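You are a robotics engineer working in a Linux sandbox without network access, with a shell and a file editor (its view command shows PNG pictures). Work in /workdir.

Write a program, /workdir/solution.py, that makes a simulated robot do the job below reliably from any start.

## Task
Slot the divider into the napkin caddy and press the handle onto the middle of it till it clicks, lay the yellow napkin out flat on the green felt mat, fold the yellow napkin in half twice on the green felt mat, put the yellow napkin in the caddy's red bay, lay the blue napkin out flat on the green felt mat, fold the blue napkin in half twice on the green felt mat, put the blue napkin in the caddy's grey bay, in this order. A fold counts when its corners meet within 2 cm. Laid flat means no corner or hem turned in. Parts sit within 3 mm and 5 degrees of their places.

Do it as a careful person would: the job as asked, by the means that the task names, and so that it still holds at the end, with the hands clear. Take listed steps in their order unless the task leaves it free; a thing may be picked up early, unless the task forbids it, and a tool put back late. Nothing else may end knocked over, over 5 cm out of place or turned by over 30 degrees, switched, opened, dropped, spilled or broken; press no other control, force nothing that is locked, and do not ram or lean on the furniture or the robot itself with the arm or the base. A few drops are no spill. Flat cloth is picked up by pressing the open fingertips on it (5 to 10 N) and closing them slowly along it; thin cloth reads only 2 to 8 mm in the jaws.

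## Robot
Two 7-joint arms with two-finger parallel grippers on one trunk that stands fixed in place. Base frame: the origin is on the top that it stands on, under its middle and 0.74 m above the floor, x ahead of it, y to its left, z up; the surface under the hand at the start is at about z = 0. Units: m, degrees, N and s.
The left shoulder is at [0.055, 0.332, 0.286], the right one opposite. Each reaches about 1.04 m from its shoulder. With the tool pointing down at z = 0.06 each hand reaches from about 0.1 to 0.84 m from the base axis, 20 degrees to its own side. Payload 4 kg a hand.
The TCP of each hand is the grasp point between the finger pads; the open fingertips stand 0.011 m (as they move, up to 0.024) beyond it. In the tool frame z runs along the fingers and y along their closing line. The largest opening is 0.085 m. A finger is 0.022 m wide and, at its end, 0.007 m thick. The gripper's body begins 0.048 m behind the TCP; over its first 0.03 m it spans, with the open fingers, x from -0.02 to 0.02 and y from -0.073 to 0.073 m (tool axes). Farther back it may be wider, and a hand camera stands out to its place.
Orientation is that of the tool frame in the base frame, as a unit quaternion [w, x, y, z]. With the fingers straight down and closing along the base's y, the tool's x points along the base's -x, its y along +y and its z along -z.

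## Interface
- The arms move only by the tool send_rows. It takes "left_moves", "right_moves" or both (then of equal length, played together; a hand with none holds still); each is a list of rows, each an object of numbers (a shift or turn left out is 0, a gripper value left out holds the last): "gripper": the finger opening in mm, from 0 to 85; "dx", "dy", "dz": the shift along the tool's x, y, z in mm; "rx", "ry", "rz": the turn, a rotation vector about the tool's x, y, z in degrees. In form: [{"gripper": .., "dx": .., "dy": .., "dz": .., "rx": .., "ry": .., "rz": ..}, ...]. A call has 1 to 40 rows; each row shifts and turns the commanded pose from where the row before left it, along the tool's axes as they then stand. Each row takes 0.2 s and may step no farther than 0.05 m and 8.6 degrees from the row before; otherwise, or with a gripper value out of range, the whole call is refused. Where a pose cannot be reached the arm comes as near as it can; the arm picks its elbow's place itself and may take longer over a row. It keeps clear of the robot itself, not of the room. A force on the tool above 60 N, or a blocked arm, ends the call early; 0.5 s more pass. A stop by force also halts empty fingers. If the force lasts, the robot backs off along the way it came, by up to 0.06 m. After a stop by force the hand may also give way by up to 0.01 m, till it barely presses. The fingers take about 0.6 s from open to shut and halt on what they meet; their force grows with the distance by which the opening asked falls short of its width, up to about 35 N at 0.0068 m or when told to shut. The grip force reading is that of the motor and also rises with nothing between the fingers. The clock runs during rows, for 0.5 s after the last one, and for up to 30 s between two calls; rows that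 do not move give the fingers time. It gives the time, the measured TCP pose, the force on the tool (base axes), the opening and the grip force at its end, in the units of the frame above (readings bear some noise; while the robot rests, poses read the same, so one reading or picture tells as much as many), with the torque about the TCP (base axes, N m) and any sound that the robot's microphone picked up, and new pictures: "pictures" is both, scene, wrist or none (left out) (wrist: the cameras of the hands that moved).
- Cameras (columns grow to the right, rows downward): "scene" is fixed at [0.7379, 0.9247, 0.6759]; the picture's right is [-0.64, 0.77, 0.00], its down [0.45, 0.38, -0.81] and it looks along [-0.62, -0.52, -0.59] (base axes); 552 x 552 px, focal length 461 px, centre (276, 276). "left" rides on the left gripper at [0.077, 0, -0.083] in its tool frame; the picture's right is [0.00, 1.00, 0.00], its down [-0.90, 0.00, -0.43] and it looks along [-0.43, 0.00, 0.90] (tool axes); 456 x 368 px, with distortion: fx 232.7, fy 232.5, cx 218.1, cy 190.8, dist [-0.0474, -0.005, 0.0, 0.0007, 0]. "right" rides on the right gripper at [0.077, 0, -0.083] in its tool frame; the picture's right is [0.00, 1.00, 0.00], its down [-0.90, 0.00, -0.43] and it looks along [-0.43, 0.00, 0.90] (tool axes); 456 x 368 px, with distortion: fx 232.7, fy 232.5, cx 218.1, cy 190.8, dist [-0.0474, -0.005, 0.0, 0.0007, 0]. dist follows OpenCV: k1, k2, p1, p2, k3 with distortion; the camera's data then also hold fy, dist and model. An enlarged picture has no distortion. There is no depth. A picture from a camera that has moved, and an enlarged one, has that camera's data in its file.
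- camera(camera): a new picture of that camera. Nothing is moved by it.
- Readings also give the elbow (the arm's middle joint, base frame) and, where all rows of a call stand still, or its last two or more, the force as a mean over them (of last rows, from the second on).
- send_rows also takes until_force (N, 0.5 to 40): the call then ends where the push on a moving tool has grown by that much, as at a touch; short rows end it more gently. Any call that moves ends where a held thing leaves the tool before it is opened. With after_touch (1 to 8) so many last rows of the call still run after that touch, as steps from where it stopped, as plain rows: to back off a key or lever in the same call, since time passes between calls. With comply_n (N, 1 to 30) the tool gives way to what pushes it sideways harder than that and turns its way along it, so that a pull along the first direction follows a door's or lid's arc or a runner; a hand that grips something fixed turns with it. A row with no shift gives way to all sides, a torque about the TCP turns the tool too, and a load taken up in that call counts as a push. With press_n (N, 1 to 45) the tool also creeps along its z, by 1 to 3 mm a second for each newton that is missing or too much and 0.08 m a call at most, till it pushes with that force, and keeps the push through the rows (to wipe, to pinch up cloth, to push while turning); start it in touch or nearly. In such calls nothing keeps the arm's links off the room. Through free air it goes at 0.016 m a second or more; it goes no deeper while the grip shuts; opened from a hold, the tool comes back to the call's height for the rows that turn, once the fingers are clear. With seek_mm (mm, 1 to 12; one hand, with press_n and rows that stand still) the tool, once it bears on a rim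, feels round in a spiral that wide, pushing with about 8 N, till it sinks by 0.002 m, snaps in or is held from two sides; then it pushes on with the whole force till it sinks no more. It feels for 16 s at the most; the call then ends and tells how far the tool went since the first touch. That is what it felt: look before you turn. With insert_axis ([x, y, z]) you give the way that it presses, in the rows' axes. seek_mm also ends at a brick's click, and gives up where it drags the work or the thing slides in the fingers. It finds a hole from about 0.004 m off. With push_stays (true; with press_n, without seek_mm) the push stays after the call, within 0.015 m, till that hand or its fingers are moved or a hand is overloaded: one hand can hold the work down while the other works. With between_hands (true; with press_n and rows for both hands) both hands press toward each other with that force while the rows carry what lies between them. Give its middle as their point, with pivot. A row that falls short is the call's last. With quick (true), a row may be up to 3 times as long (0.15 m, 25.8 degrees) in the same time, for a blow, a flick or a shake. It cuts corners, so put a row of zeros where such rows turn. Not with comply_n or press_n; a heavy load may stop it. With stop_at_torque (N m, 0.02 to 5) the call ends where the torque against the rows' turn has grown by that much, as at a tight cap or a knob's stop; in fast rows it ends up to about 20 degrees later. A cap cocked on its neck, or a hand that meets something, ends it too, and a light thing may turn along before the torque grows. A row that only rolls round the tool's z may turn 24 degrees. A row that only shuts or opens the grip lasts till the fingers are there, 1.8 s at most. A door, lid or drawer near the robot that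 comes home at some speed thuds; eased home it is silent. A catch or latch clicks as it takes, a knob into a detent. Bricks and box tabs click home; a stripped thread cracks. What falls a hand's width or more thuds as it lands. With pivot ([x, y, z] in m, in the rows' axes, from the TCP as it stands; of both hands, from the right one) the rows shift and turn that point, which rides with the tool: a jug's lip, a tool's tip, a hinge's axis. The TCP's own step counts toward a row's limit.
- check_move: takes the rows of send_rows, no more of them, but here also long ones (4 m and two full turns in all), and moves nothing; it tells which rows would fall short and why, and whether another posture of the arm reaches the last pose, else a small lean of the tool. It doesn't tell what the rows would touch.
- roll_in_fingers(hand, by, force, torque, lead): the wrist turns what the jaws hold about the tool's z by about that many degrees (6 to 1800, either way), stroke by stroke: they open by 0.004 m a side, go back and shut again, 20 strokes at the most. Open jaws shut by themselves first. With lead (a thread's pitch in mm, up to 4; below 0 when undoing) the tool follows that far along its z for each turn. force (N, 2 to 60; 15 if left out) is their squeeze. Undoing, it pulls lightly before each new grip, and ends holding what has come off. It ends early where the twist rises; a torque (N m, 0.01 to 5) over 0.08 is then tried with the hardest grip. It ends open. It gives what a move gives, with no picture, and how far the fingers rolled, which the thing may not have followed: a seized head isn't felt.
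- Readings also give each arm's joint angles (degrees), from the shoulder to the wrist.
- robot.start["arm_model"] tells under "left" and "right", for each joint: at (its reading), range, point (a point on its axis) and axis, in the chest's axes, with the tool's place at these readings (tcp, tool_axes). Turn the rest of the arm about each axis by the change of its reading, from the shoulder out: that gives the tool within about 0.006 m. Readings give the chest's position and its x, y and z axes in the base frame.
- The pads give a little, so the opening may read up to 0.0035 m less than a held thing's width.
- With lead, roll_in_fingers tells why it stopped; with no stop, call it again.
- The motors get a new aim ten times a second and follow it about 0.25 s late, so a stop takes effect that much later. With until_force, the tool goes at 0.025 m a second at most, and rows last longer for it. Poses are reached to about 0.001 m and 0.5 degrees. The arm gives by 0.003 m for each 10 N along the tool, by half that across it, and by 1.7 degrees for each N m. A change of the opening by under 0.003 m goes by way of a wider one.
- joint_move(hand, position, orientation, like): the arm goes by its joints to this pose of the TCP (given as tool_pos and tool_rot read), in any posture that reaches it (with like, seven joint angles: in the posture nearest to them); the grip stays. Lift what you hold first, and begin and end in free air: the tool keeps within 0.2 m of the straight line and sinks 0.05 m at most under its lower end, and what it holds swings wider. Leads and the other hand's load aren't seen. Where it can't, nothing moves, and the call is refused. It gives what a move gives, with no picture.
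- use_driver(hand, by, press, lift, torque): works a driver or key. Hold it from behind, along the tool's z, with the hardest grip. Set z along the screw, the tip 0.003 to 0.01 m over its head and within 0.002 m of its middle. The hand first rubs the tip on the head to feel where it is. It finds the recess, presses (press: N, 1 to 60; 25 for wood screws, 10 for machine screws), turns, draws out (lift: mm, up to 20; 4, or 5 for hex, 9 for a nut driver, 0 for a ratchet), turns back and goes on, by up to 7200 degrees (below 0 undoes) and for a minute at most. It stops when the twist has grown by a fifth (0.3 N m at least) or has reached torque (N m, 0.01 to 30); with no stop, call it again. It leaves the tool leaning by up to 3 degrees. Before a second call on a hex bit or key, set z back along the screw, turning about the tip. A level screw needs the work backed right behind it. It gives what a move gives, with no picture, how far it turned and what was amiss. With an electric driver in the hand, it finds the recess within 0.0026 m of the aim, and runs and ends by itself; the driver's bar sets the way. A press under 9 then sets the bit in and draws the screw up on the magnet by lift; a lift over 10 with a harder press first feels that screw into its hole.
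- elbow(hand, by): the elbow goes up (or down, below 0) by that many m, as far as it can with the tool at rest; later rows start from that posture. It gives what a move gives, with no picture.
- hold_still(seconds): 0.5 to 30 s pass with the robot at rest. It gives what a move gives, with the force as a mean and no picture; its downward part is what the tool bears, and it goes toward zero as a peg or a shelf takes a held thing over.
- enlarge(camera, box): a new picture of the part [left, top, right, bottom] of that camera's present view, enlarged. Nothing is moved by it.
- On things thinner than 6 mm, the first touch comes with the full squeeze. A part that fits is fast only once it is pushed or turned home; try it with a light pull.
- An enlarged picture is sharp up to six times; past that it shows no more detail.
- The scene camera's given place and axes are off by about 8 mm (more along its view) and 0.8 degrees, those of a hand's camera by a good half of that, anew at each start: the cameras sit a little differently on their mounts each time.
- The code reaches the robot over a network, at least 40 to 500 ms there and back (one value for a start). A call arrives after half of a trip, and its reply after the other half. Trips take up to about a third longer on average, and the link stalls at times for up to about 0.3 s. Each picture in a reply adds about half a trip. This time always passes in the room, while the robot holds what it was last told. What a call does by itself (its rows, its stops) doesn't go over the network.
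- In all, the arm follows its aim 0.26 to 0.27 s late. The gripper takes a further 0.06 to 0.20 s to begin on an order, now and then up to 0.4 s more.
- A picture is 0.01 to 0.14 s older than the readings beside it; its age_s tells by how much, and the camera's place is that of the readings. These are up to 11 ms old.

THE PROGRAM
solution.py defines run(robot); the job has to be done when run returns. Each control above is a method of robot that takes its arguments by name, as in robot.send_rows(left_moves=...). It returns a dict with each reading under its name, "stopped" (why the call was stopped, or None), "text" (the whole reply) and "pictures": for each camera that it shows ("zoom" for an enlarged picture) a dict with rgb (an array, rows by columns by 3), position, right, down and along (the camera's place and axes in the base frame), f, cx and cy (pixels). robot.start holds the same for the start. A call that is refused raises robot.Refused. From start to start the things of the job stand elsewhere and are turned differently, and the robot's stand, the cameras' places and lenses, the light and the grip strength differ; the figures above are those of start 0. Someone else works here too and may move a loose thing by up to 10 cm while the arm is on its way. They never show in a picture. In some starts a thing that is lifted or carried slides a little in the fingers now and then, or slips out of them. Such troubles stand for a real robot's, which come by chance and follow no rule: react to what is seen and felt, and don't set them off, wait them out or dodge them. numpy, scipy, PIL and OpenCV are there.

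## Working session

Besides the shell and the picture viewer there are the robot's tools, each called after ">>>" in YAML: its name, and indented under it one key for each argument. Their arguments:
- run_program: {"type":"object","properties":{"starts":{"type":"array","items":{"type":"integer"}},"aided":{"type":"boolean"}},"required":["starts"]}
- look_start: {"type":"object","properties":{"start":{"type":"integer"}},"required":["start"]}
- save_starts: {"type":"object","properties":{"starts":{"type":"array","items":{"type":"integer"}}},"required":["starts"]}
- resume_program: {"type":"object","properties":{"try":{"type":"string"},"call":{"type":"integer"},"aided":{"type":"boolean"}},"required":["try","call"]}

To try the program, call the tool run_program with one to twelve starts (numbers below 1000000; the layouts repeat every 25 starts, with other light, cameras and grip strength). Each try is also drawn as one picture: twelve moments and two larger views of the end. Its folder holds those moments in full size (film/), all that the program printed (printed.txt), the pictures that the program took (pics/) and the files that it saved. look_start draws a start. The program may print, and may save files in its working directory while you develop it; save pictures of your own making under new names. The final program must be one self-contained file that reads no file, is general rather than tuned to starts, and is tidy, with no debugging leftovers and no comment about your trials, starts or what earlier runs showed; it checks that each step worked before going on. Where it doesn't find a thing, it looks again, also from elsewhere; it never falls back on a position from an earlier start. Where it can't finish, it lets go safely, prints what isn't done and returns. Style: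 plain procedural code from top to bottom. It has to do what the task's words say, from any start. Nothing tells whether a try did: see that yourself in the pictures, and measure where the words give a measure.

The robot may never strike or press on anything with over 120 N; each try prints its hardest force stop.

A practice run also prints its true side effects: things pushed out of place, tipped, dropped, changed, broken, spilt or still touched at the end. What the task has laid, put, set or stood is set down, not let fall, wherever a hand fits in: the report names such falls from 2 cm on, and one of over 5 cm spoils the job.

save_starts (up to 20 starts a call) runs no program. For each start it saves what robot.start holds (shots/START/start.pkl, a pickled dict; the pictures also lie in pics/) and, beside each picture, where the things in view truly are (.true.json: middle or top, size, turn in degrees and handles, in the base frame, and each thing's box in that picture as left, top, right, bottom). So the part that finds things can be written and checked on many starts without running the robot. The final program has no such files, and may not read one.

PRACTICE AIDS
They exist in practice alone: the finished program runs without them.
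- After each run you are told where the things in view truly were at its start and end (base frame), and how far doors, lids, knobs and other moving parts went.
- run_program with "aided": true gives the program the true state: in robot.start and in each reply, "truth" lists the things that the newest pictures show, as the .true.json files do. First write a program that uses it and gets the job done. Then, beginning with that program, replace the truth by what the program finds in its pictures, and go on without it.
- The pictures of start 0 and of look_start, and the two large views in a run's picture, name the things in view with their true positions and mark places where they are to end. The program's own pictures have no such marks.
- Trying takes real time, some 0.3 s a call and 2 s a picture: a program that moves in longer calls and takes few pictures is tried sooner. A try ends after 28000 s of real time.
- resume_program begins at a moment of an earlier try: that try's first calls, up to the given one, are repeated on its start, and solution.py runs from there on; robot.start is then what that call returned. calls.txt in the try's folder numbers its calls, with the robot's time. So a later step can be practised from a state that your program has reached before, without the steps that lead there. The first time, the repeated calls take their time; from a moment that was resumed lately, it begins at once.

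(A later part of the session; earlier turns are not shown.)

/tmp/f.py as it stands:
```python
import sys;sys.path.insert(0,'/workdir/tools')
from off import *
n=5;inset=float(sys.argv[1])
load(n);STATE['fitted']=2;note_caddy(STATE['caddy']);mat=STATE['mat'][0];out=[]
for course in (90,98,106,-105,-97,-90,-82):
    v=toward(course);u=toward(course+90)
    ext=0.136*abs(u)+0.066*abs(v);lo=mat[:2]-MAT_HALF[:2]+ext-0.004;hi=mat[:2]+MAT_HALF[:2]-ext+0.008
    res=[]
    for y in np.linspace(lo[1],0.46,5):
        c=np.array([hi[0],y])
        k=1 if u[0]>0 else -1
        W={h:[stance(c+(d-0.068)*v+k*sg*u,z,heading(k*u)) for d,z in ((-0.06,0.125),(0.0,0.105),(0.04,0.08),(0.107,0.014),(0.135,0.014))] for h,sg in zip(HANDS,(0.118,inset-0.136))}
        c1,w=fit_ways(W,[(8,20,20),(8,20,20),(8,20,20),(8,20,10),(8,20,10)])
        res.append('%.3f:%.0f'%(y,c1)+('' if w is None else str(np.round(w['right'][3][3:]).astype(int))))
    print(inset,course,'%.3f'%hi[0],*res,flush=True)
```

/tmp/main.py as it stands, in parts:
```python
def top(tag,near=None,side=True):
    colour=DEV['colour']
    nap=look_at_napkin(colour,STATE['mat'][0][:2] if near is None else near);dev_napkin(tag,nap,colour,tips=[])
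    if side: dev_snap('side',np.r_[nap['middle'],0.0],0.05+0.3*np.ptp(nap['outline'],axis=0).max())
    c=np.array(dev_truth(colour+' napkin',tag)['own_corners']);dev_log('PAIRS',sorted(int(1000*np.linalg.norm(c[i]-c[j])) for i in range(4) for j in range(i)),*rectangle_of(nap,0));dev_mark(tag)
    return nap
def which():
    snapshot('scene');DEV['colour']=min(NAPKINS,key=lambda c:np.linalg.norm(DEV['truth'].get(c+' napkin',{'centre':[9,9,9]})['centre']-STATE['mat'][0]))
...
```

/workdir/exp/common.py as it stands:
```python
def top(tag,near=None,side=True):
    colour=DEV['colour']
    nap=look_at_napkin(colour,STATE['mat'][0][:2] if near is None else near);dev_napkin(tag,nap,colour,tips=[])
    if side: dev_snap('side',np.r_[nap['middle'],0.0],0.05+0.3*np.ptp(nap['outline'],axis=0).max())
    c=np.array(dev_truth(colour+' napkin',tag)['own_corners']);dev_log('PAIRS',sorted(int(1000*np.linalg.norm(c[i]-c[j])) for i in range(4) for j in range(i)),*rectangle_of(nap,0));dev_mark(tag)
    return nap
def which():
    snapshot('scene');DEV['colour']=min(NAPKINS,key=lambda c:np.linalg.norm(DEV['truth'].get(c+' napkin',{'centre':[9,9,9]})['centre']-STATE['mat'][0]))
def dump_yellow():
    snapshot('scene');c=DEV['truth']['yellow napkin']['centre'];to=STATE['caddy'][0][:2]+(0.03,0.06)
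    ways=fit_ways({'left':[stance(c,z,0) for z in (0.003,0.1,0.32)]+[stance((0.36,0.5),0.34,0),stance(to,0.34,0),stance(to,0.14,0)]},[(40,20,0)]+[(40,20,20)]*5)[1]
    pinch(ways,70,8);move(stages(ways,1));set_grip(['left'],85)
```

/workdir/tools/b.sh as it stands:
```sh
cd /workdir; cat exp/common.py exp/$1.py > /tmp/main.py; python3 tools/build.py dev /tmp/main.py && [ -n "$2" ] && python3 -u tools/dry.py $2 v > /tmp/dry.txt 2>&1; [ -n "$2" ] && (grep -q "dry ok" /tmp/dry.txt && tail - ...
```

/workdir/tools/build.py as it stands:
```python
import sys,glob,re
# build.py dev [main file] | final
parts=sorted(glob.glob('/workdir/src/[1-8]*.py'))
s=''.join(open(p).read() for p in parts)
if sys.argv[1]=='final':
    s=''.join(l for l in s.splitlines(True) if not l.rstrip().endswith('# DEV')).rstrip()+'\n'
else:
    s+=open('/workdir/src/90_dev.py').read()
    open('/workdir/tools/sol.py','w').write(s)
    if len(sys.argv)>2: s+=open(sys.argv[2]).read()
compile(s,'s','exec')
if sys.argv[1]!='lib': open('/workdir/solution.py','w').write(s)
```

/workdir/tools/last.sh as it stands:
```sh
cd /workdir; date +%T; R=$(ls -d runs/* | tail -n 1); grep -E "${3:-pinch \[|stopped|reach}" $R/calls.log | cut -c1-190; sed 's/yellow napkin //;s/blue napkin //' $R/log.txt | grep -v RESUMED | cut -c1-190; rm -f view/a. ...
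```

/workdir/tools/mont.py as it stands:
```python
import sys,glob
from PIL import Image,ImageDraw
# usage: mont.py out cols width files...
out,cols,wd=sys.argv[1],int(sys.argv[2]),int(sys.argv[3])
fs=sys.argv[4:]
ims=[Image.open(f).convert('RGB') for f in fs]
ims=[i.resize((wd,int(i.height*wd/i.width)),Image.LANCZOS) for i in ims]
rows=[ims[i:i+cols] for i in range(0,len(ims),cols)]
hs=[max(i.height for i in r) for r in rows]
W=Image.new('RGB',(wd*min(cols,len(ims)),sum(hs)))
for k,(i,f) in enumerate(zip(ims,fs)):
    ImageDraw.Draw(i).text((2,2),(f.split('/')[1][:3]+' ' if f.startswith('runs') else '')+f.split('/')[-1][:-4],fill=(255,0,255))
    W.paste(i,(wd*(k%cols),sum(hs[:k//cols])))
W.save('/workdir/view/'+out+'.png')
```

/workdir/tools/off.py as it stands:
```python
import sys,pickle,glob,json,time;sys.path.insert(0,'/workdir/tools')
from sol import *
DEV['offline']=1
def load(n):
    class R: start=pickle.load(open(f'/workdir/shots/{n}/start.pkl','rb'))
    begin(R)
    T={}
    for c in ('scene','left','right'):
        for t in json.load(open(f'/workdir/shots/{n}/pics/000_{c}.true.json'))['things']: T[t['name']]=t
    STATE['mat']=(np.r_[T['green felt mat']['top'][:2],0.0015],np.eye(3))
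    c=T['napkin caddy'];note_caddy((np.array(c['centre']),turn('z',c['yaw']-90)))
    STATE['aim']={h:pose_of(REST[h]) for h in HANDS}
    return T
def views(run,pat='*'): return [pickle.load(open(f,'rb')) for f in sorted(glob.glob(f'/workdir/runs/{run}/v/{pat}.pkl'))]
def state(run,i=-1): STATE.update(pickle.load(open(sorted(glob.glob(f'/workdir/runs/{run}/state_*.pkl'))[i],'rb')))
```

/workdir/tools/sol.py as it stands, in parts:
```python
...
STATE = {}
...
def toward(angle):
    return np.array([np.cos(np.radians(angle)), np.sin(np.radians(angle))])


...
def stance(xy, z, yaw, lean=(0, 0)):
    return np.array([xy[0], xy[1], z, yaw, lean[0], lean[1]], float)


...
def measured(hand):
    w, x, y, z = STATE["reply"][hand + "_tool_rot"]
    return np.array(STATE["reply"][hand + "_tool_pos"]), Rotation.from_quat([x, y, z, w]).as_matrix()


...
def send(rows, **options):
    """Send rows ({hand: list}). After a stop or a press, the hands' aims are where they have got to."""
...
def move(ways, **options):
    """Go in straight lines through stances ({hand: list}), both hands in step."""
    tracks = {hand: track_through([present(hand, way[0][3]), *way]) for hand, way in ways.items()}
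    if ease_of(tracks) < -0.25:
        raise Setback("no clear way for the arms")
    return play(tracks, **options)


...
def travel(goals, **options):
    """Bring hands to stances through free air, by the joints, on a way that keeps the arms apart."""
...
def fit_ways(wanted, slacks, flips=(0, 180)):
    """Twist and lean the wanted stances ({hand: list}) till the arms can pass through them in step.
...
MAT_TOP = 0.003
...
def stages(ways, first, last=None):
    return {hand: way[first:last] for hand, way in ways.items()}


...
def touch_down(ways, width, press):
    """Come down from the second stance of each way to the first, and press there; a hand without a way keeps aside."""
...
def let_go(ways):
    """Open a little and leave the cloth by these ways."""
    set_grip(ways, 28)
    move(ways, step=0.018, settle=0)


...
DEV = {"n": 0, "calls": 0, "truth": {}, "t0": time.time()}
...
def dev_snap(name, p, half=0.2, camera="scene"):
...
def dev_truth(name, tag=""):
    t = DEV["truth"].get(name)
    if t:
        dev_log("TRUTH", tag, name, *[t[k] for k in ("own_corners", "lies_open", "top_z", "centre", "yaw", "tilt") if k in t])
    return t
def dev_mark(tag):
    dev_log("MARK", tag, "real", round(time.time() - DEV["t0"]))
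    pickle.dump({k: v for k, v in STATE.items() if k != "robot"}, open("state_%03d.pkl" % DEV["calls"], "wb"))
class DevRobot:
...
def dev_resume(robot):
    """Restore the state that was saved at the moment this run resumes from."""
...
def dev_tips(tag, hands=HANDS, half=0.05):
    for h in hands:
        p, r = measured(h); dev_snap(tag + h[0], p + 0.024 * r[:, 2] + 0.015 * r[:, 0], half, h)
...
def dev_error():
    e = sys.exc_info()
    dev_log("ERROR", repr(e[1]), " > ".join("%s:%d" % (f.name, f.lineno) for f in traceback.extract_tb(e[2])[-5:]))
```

```bash
cd /workdir && tools/last.sh 6 320 "pinch \[|second_fold \[|reach"
```

```text
19:03:58
133 312.6 second_fold>pinch [8] {'press_n': 7} R 255.1,321.7,29.9 w5.6 F-0.2,1.1,6.2 j58/-11  
138 351.8 second_fold [8]  L 257.3,428.6,29.7 w3.1 F0.0,0.1,0.7 j37/-4  
[128 295s] fold2 3.1453 [[89, 0, 12], [89, 0, 25], [90, -10, 39], [90, -30, 36]] [[89, 0, -25], [89, 0, -25], [90, 0, -14], [90, -30, -14]]
[139 352s] TRUTH shut [[0.343, 0.422, 0.005], [0.175, 0.424, 0.008], [0.158, 0.417, 0.004], [0.358, 0.411, 0.004]] 0.36 0.068 [0.256, 0.354, 0.017]
[141 356s] TRUTH hang [[0.204, 0.465, 0.037], [0.176, 0.455, 0.039], [0.195, 0.449, 0.017], [0.207, 0.452, 0.021]] 0.11 0.165 [0.183, 0.389, 0.079]
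[143 360s] TRUTH laid [[0.28, 0.47, 0.004], [0.265, 0.459, 0.01], [0.244, 0.453, 0.004], [0.249, 0.445, 0.004]] 0.24 0.061 [0.307, 0.386, 0.016]
[149 368s] TRUTH fold2 [[0.28, 0.471, 0.004], [0.263, 0.46, 0.013], [0.244, 0.453, 0.004], [0.249, 0.445, 0.004]] 0.28 0.032 [0.311, 0.387, 0.009]
[149 368s] PAIRS [9, 22, 22, 22, 40, 40] [0.3079 0.3919] -11.6651 [0.0723 0.0674]
[149 368s] MARK fold2 real 441
```

View /workdir/view/a.png

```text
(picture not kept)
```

```bash
cd /workdir && sed -n '3,14p' runs/044_start312/calls.log | cut -c1-220; python3 tools/mont.py a 3 560 runs/044_start312/d/1[34][691]_[rsh][iha][dun]*.png
```

```text
130 301.5 pinch>touch_down>move [7]  R 255.3,317.3,30.9 w80.1 F0.6,-0.9,0.2 j58/-11  
131 302.7 second_fold>pinch>touch_down [3] {'press_n': 7} R 255.2,318.9,22.5 w80.1 F0.7,0.1,0.1 j59/-11  
132 303.9 second_fold>pinch>touch_down [3] {'press_n': 7} R 255.4,321.0,18.4 w80.9 F-0.5,-2.6,6.1 j59/-10  
133 312.6 second_fold>pinch [8] {'press_n': 7} R 255.1,321.7,29.9 w5.6 F-0.2,1.1,6.2 j58/-11  
134 314.8 second_fold>move [8]  R 255.7,306.9,57.9 w2.4 F-0.2,0.6,0.3 j50/-14  
135 318.4 second_fold>travel [15]  L 257.3,462.6,91.6 w66.3 F0.8,0.0,0.3 j28/0  
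137 320.8 second_fold>move [8]  L 257.1,428.5,29.6 w66.3 F-0.2,-0.3,1.4 j37/-4  
138 351.8 second_fold [8]  L 257.3,428.6,29.7 w3.1 F0.0,0.1,0.7 j37/-4  
140 355.6 second_fold>move [15]  L 184.2,451.2,140.3 w3.1 F0.0,0.1,-0.4 j7/10 R 186.6,327.9,131.6 w2.4 F0.2,-0.2,-0.2 j47/-34  
142 360.0 second_fold>move [18]  L 353.9,451.5,41.8 w3.1 F0.7,0.6,-0.5 j48/7 R 355.3,329.0,37.0 w2.4 F0.9,-0.5,2.1 j79/-50  
144 361.8 second_fold>let_go>set_grip [2]  L 353.9,451.4,41.8 w28.1 F-0.3,0.3,0.5 j48/7 R 355.1,329.2,36.2 w27.4 F-0.9,0.3,-0.6 j79/-50  
145 364.0 second_fold>let_go>move [8]  L 405.5,451.7,90.1 w28.1 F-0.2,-0.7,1.5 j47/8 R 403.7,329.9,84.8 w27.4 F0.0,-0.4,0.2 j78/-50  
```

View /workdir/view/a.png

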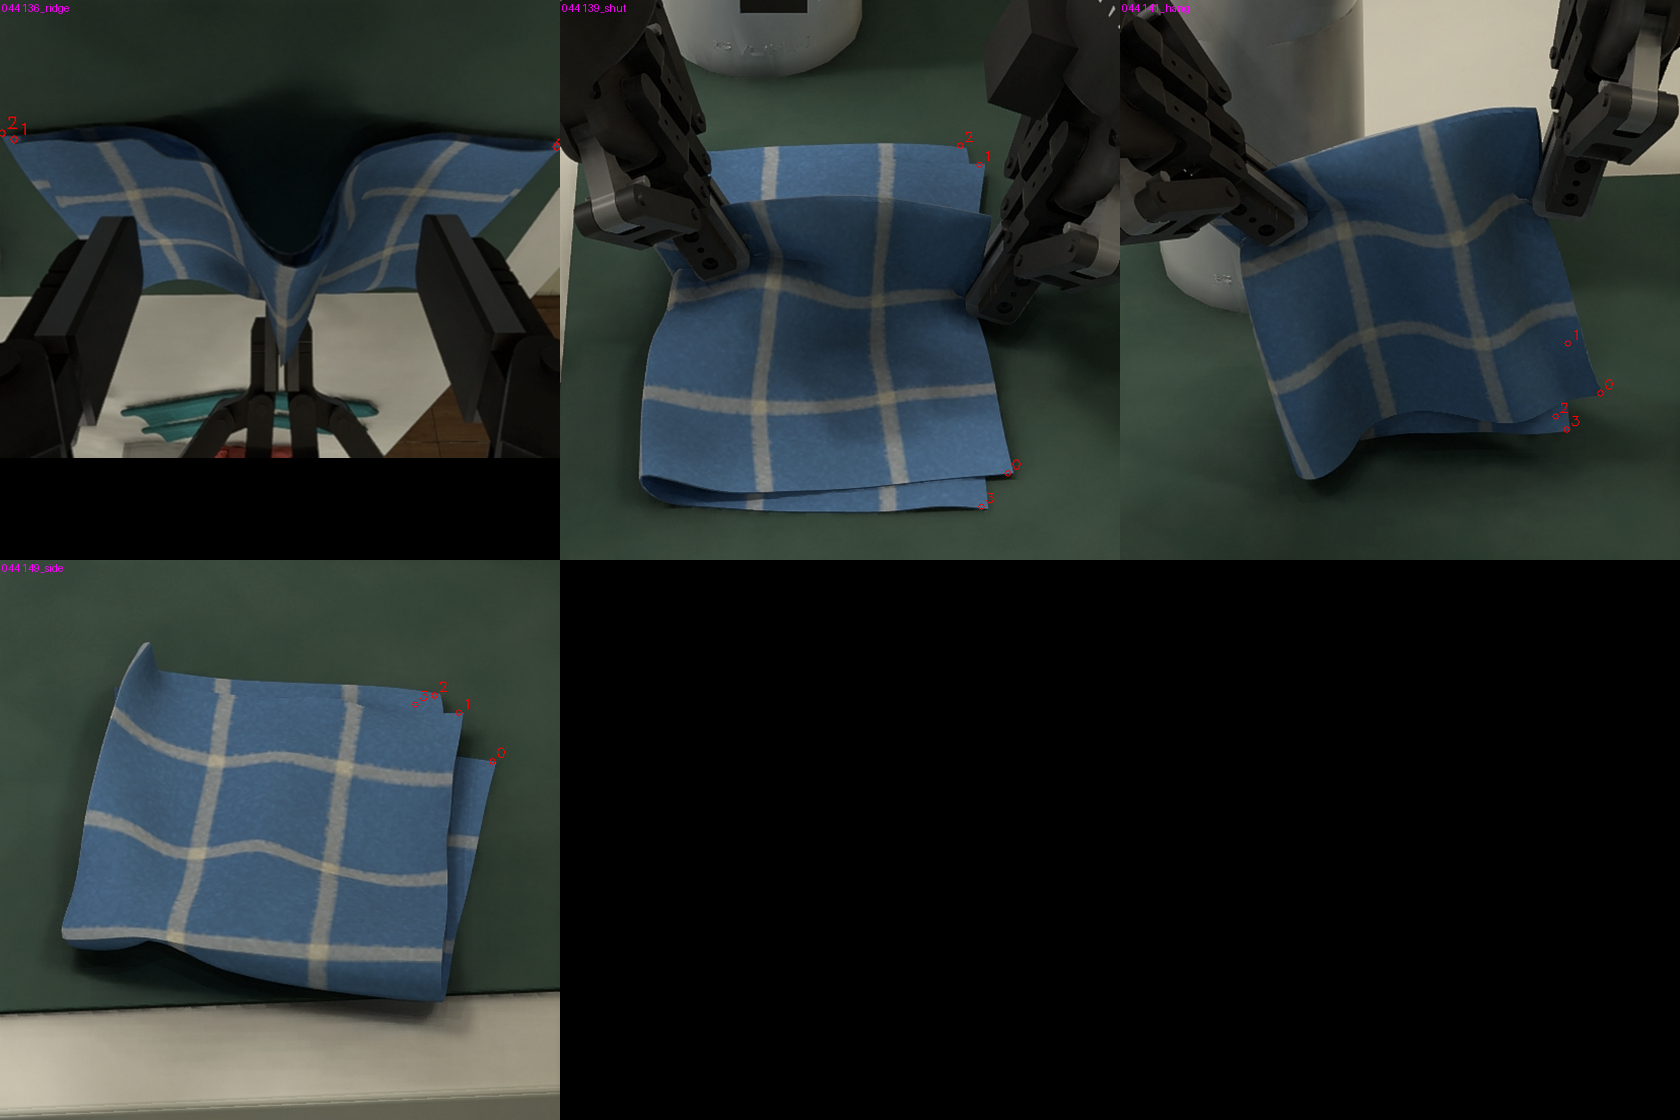

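```bash
cd /workdir && grep -E "^ *(115|133|137|138|139)\b" runs/044_start312/calls.txt | cut -c1-330; grep -h "pinch \[" runs/041_start309/calls.log | cut -c1-60; grep -h -B1 "pinch \[" runs/041_start309/calls.log | cut -c1-12 | tr '\n' ' '; ls runs | grep -n "" | sed -n '12,24p' | tr '\n' ' '
```

```text
115 273.9 s send_rows
133 312.6 s send_rows
137 320.8 s send_rows
138 351.8 s send_rows
139 351.9 s enlarge
30 81.6 <lambda>>trail>pinch [5] {'press_n': 6} L 270.7,303.
42 118.6 <lambda>>spread_by_pair>pinch [5] {'press_n': 6} L 
56 160.6 <lambda>>spread_by_pair>pinch [5] {'press_n': 6} L 
29 74.5 trai 30 81.6 <lam -- 41 111.3 spr 42 118.6 <la -- 55 153.3 spr 56 160.6 <la 12:011_start8 13:011_start9 14:012_start1 15:012_start11 16:012_start2 17:012_start21 18:012_start7 19:012_start9 20:013_start7 21:014_start7 22:015_start7 23:016_start7 24:017_start7 
```

```bash
cd /workdir && cat > exp/f3.py <<'E'
def run(robot):
    robot=DevRobot(robot);dev_resume(robot);which();N=DEV['colour']+' napkin'
    try:
        middle,line=np.array([0.2564,0.3644]),89.;across=toward(line);hem=np.array([0.242,0.39])
        R=[stance(middle - reach * across, z, line, lean * across) for reach, z, lean in ((0.05, MAT_TOP, 12), (0.06, 0.07, 12), (0.044, 0.04, 25))]
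        touch_down({'right':R},80,7)
        travel({'left':stance(middle+0.11*across,0.06,line,-30*across)},grip=60,settle=0)
        send({'right':[{'gripper':float(g),'dx':0.02} for g in np.linspace(80,0,15)[1:]]+[{'dz':0.}]*3},press_n=7)
        dev_snap("ridge0", np.r_[middle + 0.03 * across, 0.02], 0.09, "left");dev_snap("r0", np.r_[middle, 0.02], 0.11); dev_truth(N, "r0")
        move({'right':R[2:]},step=0.01)
        dev_snap("ridge", np.r_[middle + 0.03 * across, 0.02], 0.09, "left");dev_snap("r1", np.r_[middle, 0.02], 0.11); dev_truth(N, "r1");dev_mark('ridge')
        s=stance(middle+0.04*across,0.036,line,-18*across)
        move({'left':[s]},step=0.02)
        d=STATE['aim']['left'][1].T@[0,0,-2.8]
        send({'left':[dict(gripper=float(g),dx=d[0],dy=d[1],dz=d[2]) for g in np.linspace(44,0,10)]+[{'dz':0.}]*3});STATE['aim']['left']=measured('left')
        dev_snap("shut", np.r_[middle, 0.02], 0.11); dev_truth(N, "shut");dev_tips('shut',['left'],0.06)
        hanging = [(middle, 0.06, line, 0), (middle, 0.125, line, 0)] + [(hem + (ahead, 0), z, 90, pitch) for ahead, z, pitch in (
            (-0.06, 0.112, 0), (0, 0.095, 0), (0.045, 0.072, 10), (0.08, 0.045, 20), (0.1, 0.022, 30), (0.135, 0.022, 30), (0.15, 0.07, 30))]
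        wanted={hand:[stance(xy + (sign * 0.044) * toward(yaw), z, yaw, lean * toward(yaw) - (pitch, 0)) for xy, z, yaw, pitch in hanging] for hand, sign, lean in (("left", 1, -10), ("right", -1, 25))}
        cost, ways = fit_ways(wanted, [(5, 5, 5), (5, 5, 8)] + [(5, 8, 15)] * 7,(0,))
        move(stages(ways, 0, 3), step=0.02)
        dev_snap("hang", np.r_[hem - (0.06, 0), 0.07], 0.11); dev_truth(N, "hang")
        move(stages(ways, 3, -2), step=0.015)
        let_go(stages(ways, -2))
        top('fold2',hem+(0.066,0))
    except Exception: dev_error()
E
tools/b.sh f3
```

```text
(no output)
```

>>> resume_program:
  try: "043_start312"
  call: 124
  aided: true

```text
start 312: the program ran to its end; ended at 340 s after 25 calls; force stops 0; side effects: none; picture: runs/045_start312/film.png
truly, at the start (base frame, m): napkin caddy middle [0.124, 0.73, 0.02], turned -82.0 degrees; caddy divider middle [0.208, 0.742, 0.044], turned -82.0 degrees; caddy handle middle [0.034, 0.718, 0.017], turned -72.0 degrees; yellow napkin middle [0.323, 0.159, 0.018], its own corners [[0.341, 0.05, 0.006], [0.364, 0.141, 0.001], [0.237, 0.251, 0.004], [0.269, 0.116, 0.001]], 27% lying open; green felt mat top [0.2, 0.425, 0.003], turned 90.0 degrees; caddy's red bay top [0.034, 0.718, 0.006], turned -82.0 degrees; blue napkin middle [0.039, 0.126, 0.015], its own corners [[0.047, 0.109, 0.004], [-0.054, 0.132, 0.023], [-0.053, 0.214, 0.001], [0.138, 0.17, 0.001]], 37% lying open; caddy's grey bay top [0.213, 0.743, 0.006], turned -82.0 degrees; teal sock middle [0.22, -0.06, 0.004], its own corners (two of the hem, then the upper outer ends) [[0.363, -0.092, 0.005], [0.226, 0.006, 0.005], [0.069, -0.072, 0.006], [0.097, -0.122, 0.007]], the middle of its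 top edge [0.249, -0.064, 0.001], 100% lying open; teal sock middle [0.22, -0.165, 0.004], its own corners (two of the hem, then the upper outer ends) [[0.363, -0.197, 0.005], [0.226, -0.099, 0.005], [0.069, -0.177, 0.006], [0.097, -0.227, 0.007]], the middle of its top edge [0.249, -0.169, 0.001], 100% lying open
truly, at the end (base frame, m): napkin caddy middle [0.124, 0.73, 0.02], turned -82.0 degrees; caddy divider middle [0.208, 0.742, 0.044], turned -82.0 degrees; caddy handle middle [0.034, 0.718, 0.017], turned -72.0 degrees; yellow napkin middle [0.172, 0.788, 0.064], its own corners [[0.191, 0.715, 0.05], [0.176, 0.82, 0.064], [0.172, 0.804, 0.05], [0.133, 0.742, 0.007]], 18% lying open; green felt mat top [0.2, 0.425, 0.003], turned 90.0 degrees; caddy's red bay top [0.034, 0.718, 0.006], turned -82.0 degrees; blue napkin middle [0.292, 0.36, 0.019], its own corners [[0.261, 0.4, 0.004], [0.248, 0.43, 0.004], [0.2, 0.34, 0.004], [0.265, 0.374, 0.004]], 25% lying open; caddy's grey bay top [0.213, 0.743, 0.006], turned -82.0 degrees; teal sock middle [0.22, -0.06, 0.004], its own corners (two of the hem, then the upper outer ends) [[0.363, -0.092, 0.005], [0.226, 0.006, 0.005], [0.069, -0.072, 0.006], [0.097, -0.122, 0.007]], the middle of its top edge [0.249, -0.064, 0.001], 100% lying open; teal sock middle [0.22, -0.165, 0.004], its own corners (two of the hem, then the upper outer ends) [[0.363, -0.197, 0.005], [0.226, -0.099, 0.005], [0.069, -0.177, 0.006], [0.097, -0.227, 0.007]], the middle of its top edge [0.249, -0.169, 0.001], 100% lying open
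```

```bash
cd /workdir && tools/last.sh 5 380 "[0-9]  \[1|reach"
```

```text
19:15:03
131 312.9  [17] {'press_n': 7} R 255.1,321.7,30.2 w5.3 F-0.4,1.2,7.8 j58/-10  
138 321.6  [13]  L 257.5,412.5,29.8 w2.3 F0.2,-0.2,2.7 j33/-5  
[133 313s] TRUTH r0 [[0.391, 0.392, 0.005], [0.138, 0.418, 0.008], [0.125, 0.415, 0.004], [0.394, 0.389, 0.004]] 0.42 0.042 [0.256, 0.358, 0.008]
[136 315s] TRUTH r1 [[0.375, 0.392, 0.004], [0.148, 0.404, 0.007], [0.131, 0.398, 0.004], [0.382, 0.387, 0.004]] 0.39 0.055 [0.253, 0.346, 0.017]
[136 315s] MARK ridge real 95
[139 322s] TRUTH shut [[0.365, 0.403, 0.004], [0.157, 0.41, 0.008], [0.137, 0.401, 0.004], [0.376, 0.39, 0.004]] 0.38 0.051 [0.253, 0.346, 0.014]
[142 326s] TRUTH hang [[0.253, 0.399, 0.004], [0.165, 0.427, 0.014], [0.181, 0.365, 0.004], [0.265, 0.374, 0.004]] 0.18 0.133 [0.185, 0.36, 0.06]
[149 339s] TRUTH fold2 [[0.261, 0.4, 0.004], [0.248, 0.43, 0.004], [0.2, 0.34, 0.004], [0.265, 0.374, 0.004]] 0.25 0.047 [0.292, 0.36, 0.019]
[149 339s] PAIRS [26, 32, 58, 73, 85, 101] [0.2874 0.3695] 9.9857 [0.0744 0.0616]
[149 339s] MARK fold2 real 205
```

View /workdir/view/a.png

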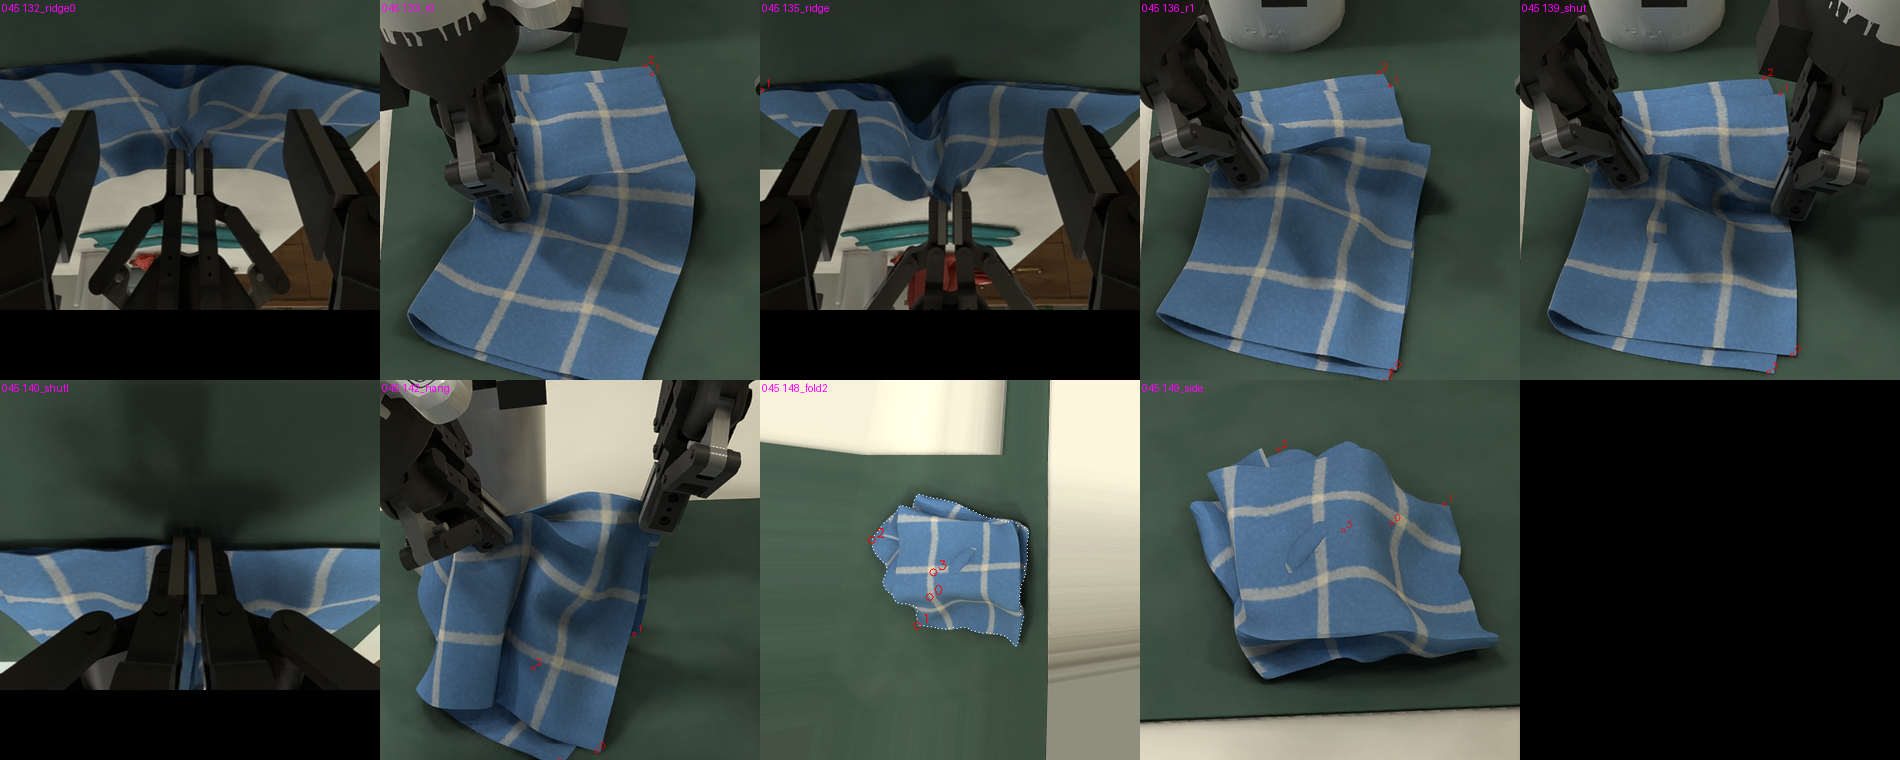

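```bash
cd /workdir && ls exp; for f in e6 e7 e9 e10 e11 e12; do echo "## $f"; tail -n +3 exp/$f.py | cut -c1-210 | head -12; done; ls -d runs/01[3-9]* runs/02[0-8]* | while read r; do echo $r $(ls $r/d 2>/dev/null | sed 's/^[0-9]*_//;s/.png//' | tr '\n' ' ' | cut -c1-110); done
```

```text
c1.py
c2.py
c3.py
common.py
e1.py
e10.py
e11.py
e12.py
e13.py
e14.py
e15.py
e2.py
e3.py
e4.py
e5.py
e6.py
e7.py
e8.py
e9.py
f1.py
f2.py
f3.py
i1.py
old_cloth.py
old_common.py
old_spread.py
p1.py
u1.py
## e6
    def top(tag):
        nap=look_at_napkin('yellow',(0.28,0.36));dev_napkin('top',nap,'yellow');dev_snap('side',[0.33,0.36,0.02],0.15)
        return np.array(dev_truth(N,tag)['own_corners'])[:,:2]
    snapshot('scene');C=np.array(dev_truth(N)['own_corners'])[:,:2]
    s=pinch_stance(C[1]+[0.012,-0.004],45,-22)
    travel({'left':at_height(s,0.08)},grip=0);touch_down({'left':s},0,3)
    move({'left':[present('left')+[-0.025,0.02,0,0,0,0]]},step=0.006,press_n=3,settle=0);shift(['left'],(0,0,0.07))
    snapshot('scene');C=np.array(dev_truth(N)['own_corners'])[:,:2]
    C[2]+=[0.005,-0.003];v=unit(C[1]-C[2]);u=unit(C[0]+C[3]-C[1]-C[2]);yaw=heading(v)
    S={'left':pinch_stance(C[1]+0.017*u-0.018*v,yaw,-20),'right':pinch_stance(C[2]+0.017*u+0.018*v,yaw,18)}
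    travel({h:at_height(S[h],0.08) for h in HANDS},grip=42)
    pinch(S,42);dev_tips('shut');dev_snap('shut',[0.28,0.36,0.03],0.17);dev_truth(N,'shut')
## e7
    def top(tag):
        nap=look_at_napkin('yellow',(0.3,0.36));dev_napkin('top',nap,'yellow');dev_snap('side',[0.32,0.36,0.02],0.15)
        return np.array(dev_truth(N,tag)['own_corners'])[:,:2]
    snapshot('scene');C=np.array(dev_truth(N)['own_corners'])[:,:2]
    s=pinch_stance(C[1]+[0.012,-0.004],45,-22)
    travel({'left':at_height(s,0.08)},grip=0);touch_down({'left':s},0,3)
    move({'left':[present('left')+[-0.025,0.02,0,0,0,0]]},step=0.006,press_n=3,settle=0);shift(['left'],(0,0,0.07))
    snapshot('scene');C=np.array(dev_truth(N)['own_corners'])[:,:2]
    a,b=(C[0]+C[1])/2,(C[2]+C[3])/2;v=unit(a-b);yaw=heading(v);u=np.array([v[1],-v[0]])
    S={'left':pinch_stance(a-0.016*v,yaw,-24),'right':pinch_stance(b+0.016*v,yaw,24)}
    travel({h:at_height(S[h],0.08) for h in HANDS},grip=75)
    touch_down(S,75,6);send({h:[{'gripper':w} for w in (50.,28.,10.)] for h in HANDS},press_n=6);dev_tips('gather',['left'])
## e9
    C=corners();n=(C[1]+C[2])/2;u=unit(C[1]-C[2]);v=np.array([-u[1],u[0]]);y0=heading(v)
    s=pinch_stance(n+0.11*v,y0,-10)
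    travel({'left':at_height(s,0.06)},grip=80);touch_down({'left':s+[0,0,-0.008,0,0,0]},80,2.5)
    move({'left':[present('left')+np.r_[0.007*v,0,0,0,0]]},step=0.003,press_n=2.5,settle=1);shift(['left'],(0,0,0.05))
    C=corners();n=(C[1]+C[2])/2
    a,b=n+0.128*v,n+0.005*v;c=(a+b)/2;half=np.linalg.norm(a-b)/2
    g=np.array([0.3,0.33]);d=np.array([-1.,0]);W={}
    for h,k in (('left',1),('right',-1)):
        S=lambda mid,z,y,r=half-0.001: stance(mid+k*r*toward(y),z,y,(-15 if k>0 else 25)*toward(y))
        W[h]=[S(c,MAT_TOP,y0,half),S(c,0.14,y0),S(g-0.05*d,0.14,90),S(g-0.13*d,0.125,90),S(g-0.07*d,0.107,90),S(g-0.02*d,0.082,90),S(g+0.02*d,0.047,90),S(g+0.045*d,0.018,90)]
    cost,W=fit_ways(W,[(0,4,0),(10,8,15),(10,8,20),(10,8,20),(10,8,20),(10,8,20),(8,8,15),(5,8,10)]);W=seat(W);dev_log(cost,first(W))
    travel({h:at_height(W[h][0],0.06) for h in HANDS},grip=56)
## e10
    C=corners();n=(C[1]+C[2])/2;u=unit(C[1]-C[2]);v=np.array([-u[1],u[0]]);y0=heading(v)
    R=['right']
    for press in (30,14):
        s=pinch_stance(n+0.012*v,y0+180,0)
        travel({'right':at_height(s,0.06),'left':REST['left']},grip=60)
        touch_down({'right':s},60,press);dev_tips('touch',R)
        send({'right':[{'gripper':float(g)} for g in range(54,-1,-6)]+[{'dz':0.}]},press_n=press);dev_tips('shut',R,half=0.09);dev_truth(N,'shut%d'%press)
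        shift(R,(0,0,0.04),step=0.01);dev_tips('up',R,half=0.09);dev_snap('up',np.r_[n+0.05*v,0.02],0.14);dev_truth(N,'up')
        shift(R,(0,0,-0.037),step=0.01);send({'right':[{'dz':0.}]*3},press_n=press);send({'right':[{'gripper':float(g)} for g in range(6,61,9)]+[{'dz':0.}]},press_n=press)
        shift(R,(0,0,0.05));dev_tips('after',R,half=0.09);dev_truth(N,'after')
## e11
    C=corners();n=(C[1]+C[2])/2;u=unit(C[1]-C[2]);v=np.array([-u[1],u[0]]);y0=heading(v)
    R=['right'];n=n-0.004*v
    w=50;D=0.042
    s=stance(n+(D-w/2000)*v,MAT_TOP-0.002,heading(u),3*v)
    travel({'right':at_height(s,0.06),'left':REST['left']},grip=w)
    touch_down({'right':s},w,5);dev_tips('touch',R);dev_snap('touch',np.r_[n+0.02*v,0.01],0.06)
    d=STATE['aim']['right'][1].T@np.r_[v,0]*(w/2-3)/6
    for part_ in (range(1,4),range(4,7)):
        send({'right':[dict(gripper=w*(1-k/6),dx=d[0],dy=d[1],dz=d[2]) for k in part_]+[{'dz':0.}]*2},press_n=5);dev_tips('shut',R,half=0.07)
    dev_truth(N,'shut')
    rise(R,0.04);dev_tips('up',R,half=0.09);dev_snap('up',np.r_[n+0.05*v,0.02],0.14);dev_truth(N,'up');dev_mark('ploughed')
## e12
    C=corners();n=(C[1]+C[2])/2;u=unit(C[1]-C[2]);v=np.array([-u[1],u[0]]);y0=heading(v)
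    R=['right'];L=['left']
    w=36;D=0.028
    s=stance(n+(D-w/2000)*v,MAT_TOP-0.002,heading(u),1*v)
    travel({'right':at_height(s,0.06),'left':REST['left']},grip=w)
    plough({'right':s},{'right':v},w,5,6);dev_tips('shut',R,half=0.07)
    rise(R,0.006);b=present('right')[:2]
    move({'right':[stance(b,0.012,heading(u),32*v)]});dev_tips('lean',R,half=0.07)
    a=n+0.124*v;c=(a+b)/2;half=np.linalg.norm(a-b)/2;y0=heading(a-b)
    g=np.array([0.3,0.33]);d=np.array([-1.,0]);W={}
    for h,k in (('left',1),('right',-1)):
        S=lambda mid,z,y,r=half-0.001: stance(mid+k*r*toward(y),max(z,0.012*(k<0)),y-90*(k<0),(-18 if k>0 else 32)*toward(y))
runs/013_start7
runs/014_start7 touch0 touch3 shut0 shut3 up0 up3 open0 open3 wait0 wait3 wait1 wait2
runs/015_start7 touchl touchr shutl shutr upl upr midl midr endl endr openl openr clearl clearr top side
runs/016_start7 top side shutl shutr hang laid top side shutl hang laid top side
runs/017_start7 shutl shutr shut
runs/018_start7
runs/019_start7 shutl shutr shut end openl openr top side shutl mid endl top side
runs/020_start7 gatherl risenl hang hangl laid laidl top side shutl upl up
runs/021_start7 hang laid top side
runs/022_start7 touchl touchr shutl shutr hang laid top side
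runs/023_start7 touchr shutr
runs/024_start7 touchr touch shutr shutr upr up
runs/025_start7 shutr leanr shutl hang laid top side
runs/026_start7 touchl shut shutr up upr up upr
runs/027_start7 openr shutr shut hang laid top side
runs/028_start7 shutl hang top side shutl hang top side
```

```bash
cd /workdir && python3 tools/mont.py a 7 270 runs/019_start7/d/*{shutl,end,side,mid}.png runs/024_start7/d/*{shutr,upr,up}.png runs/025_start7/d/*{shutr,hang,laid,side}.png runs/028_start7/d/*{shutl,hang,side}.png
```

```text
(no output)
```

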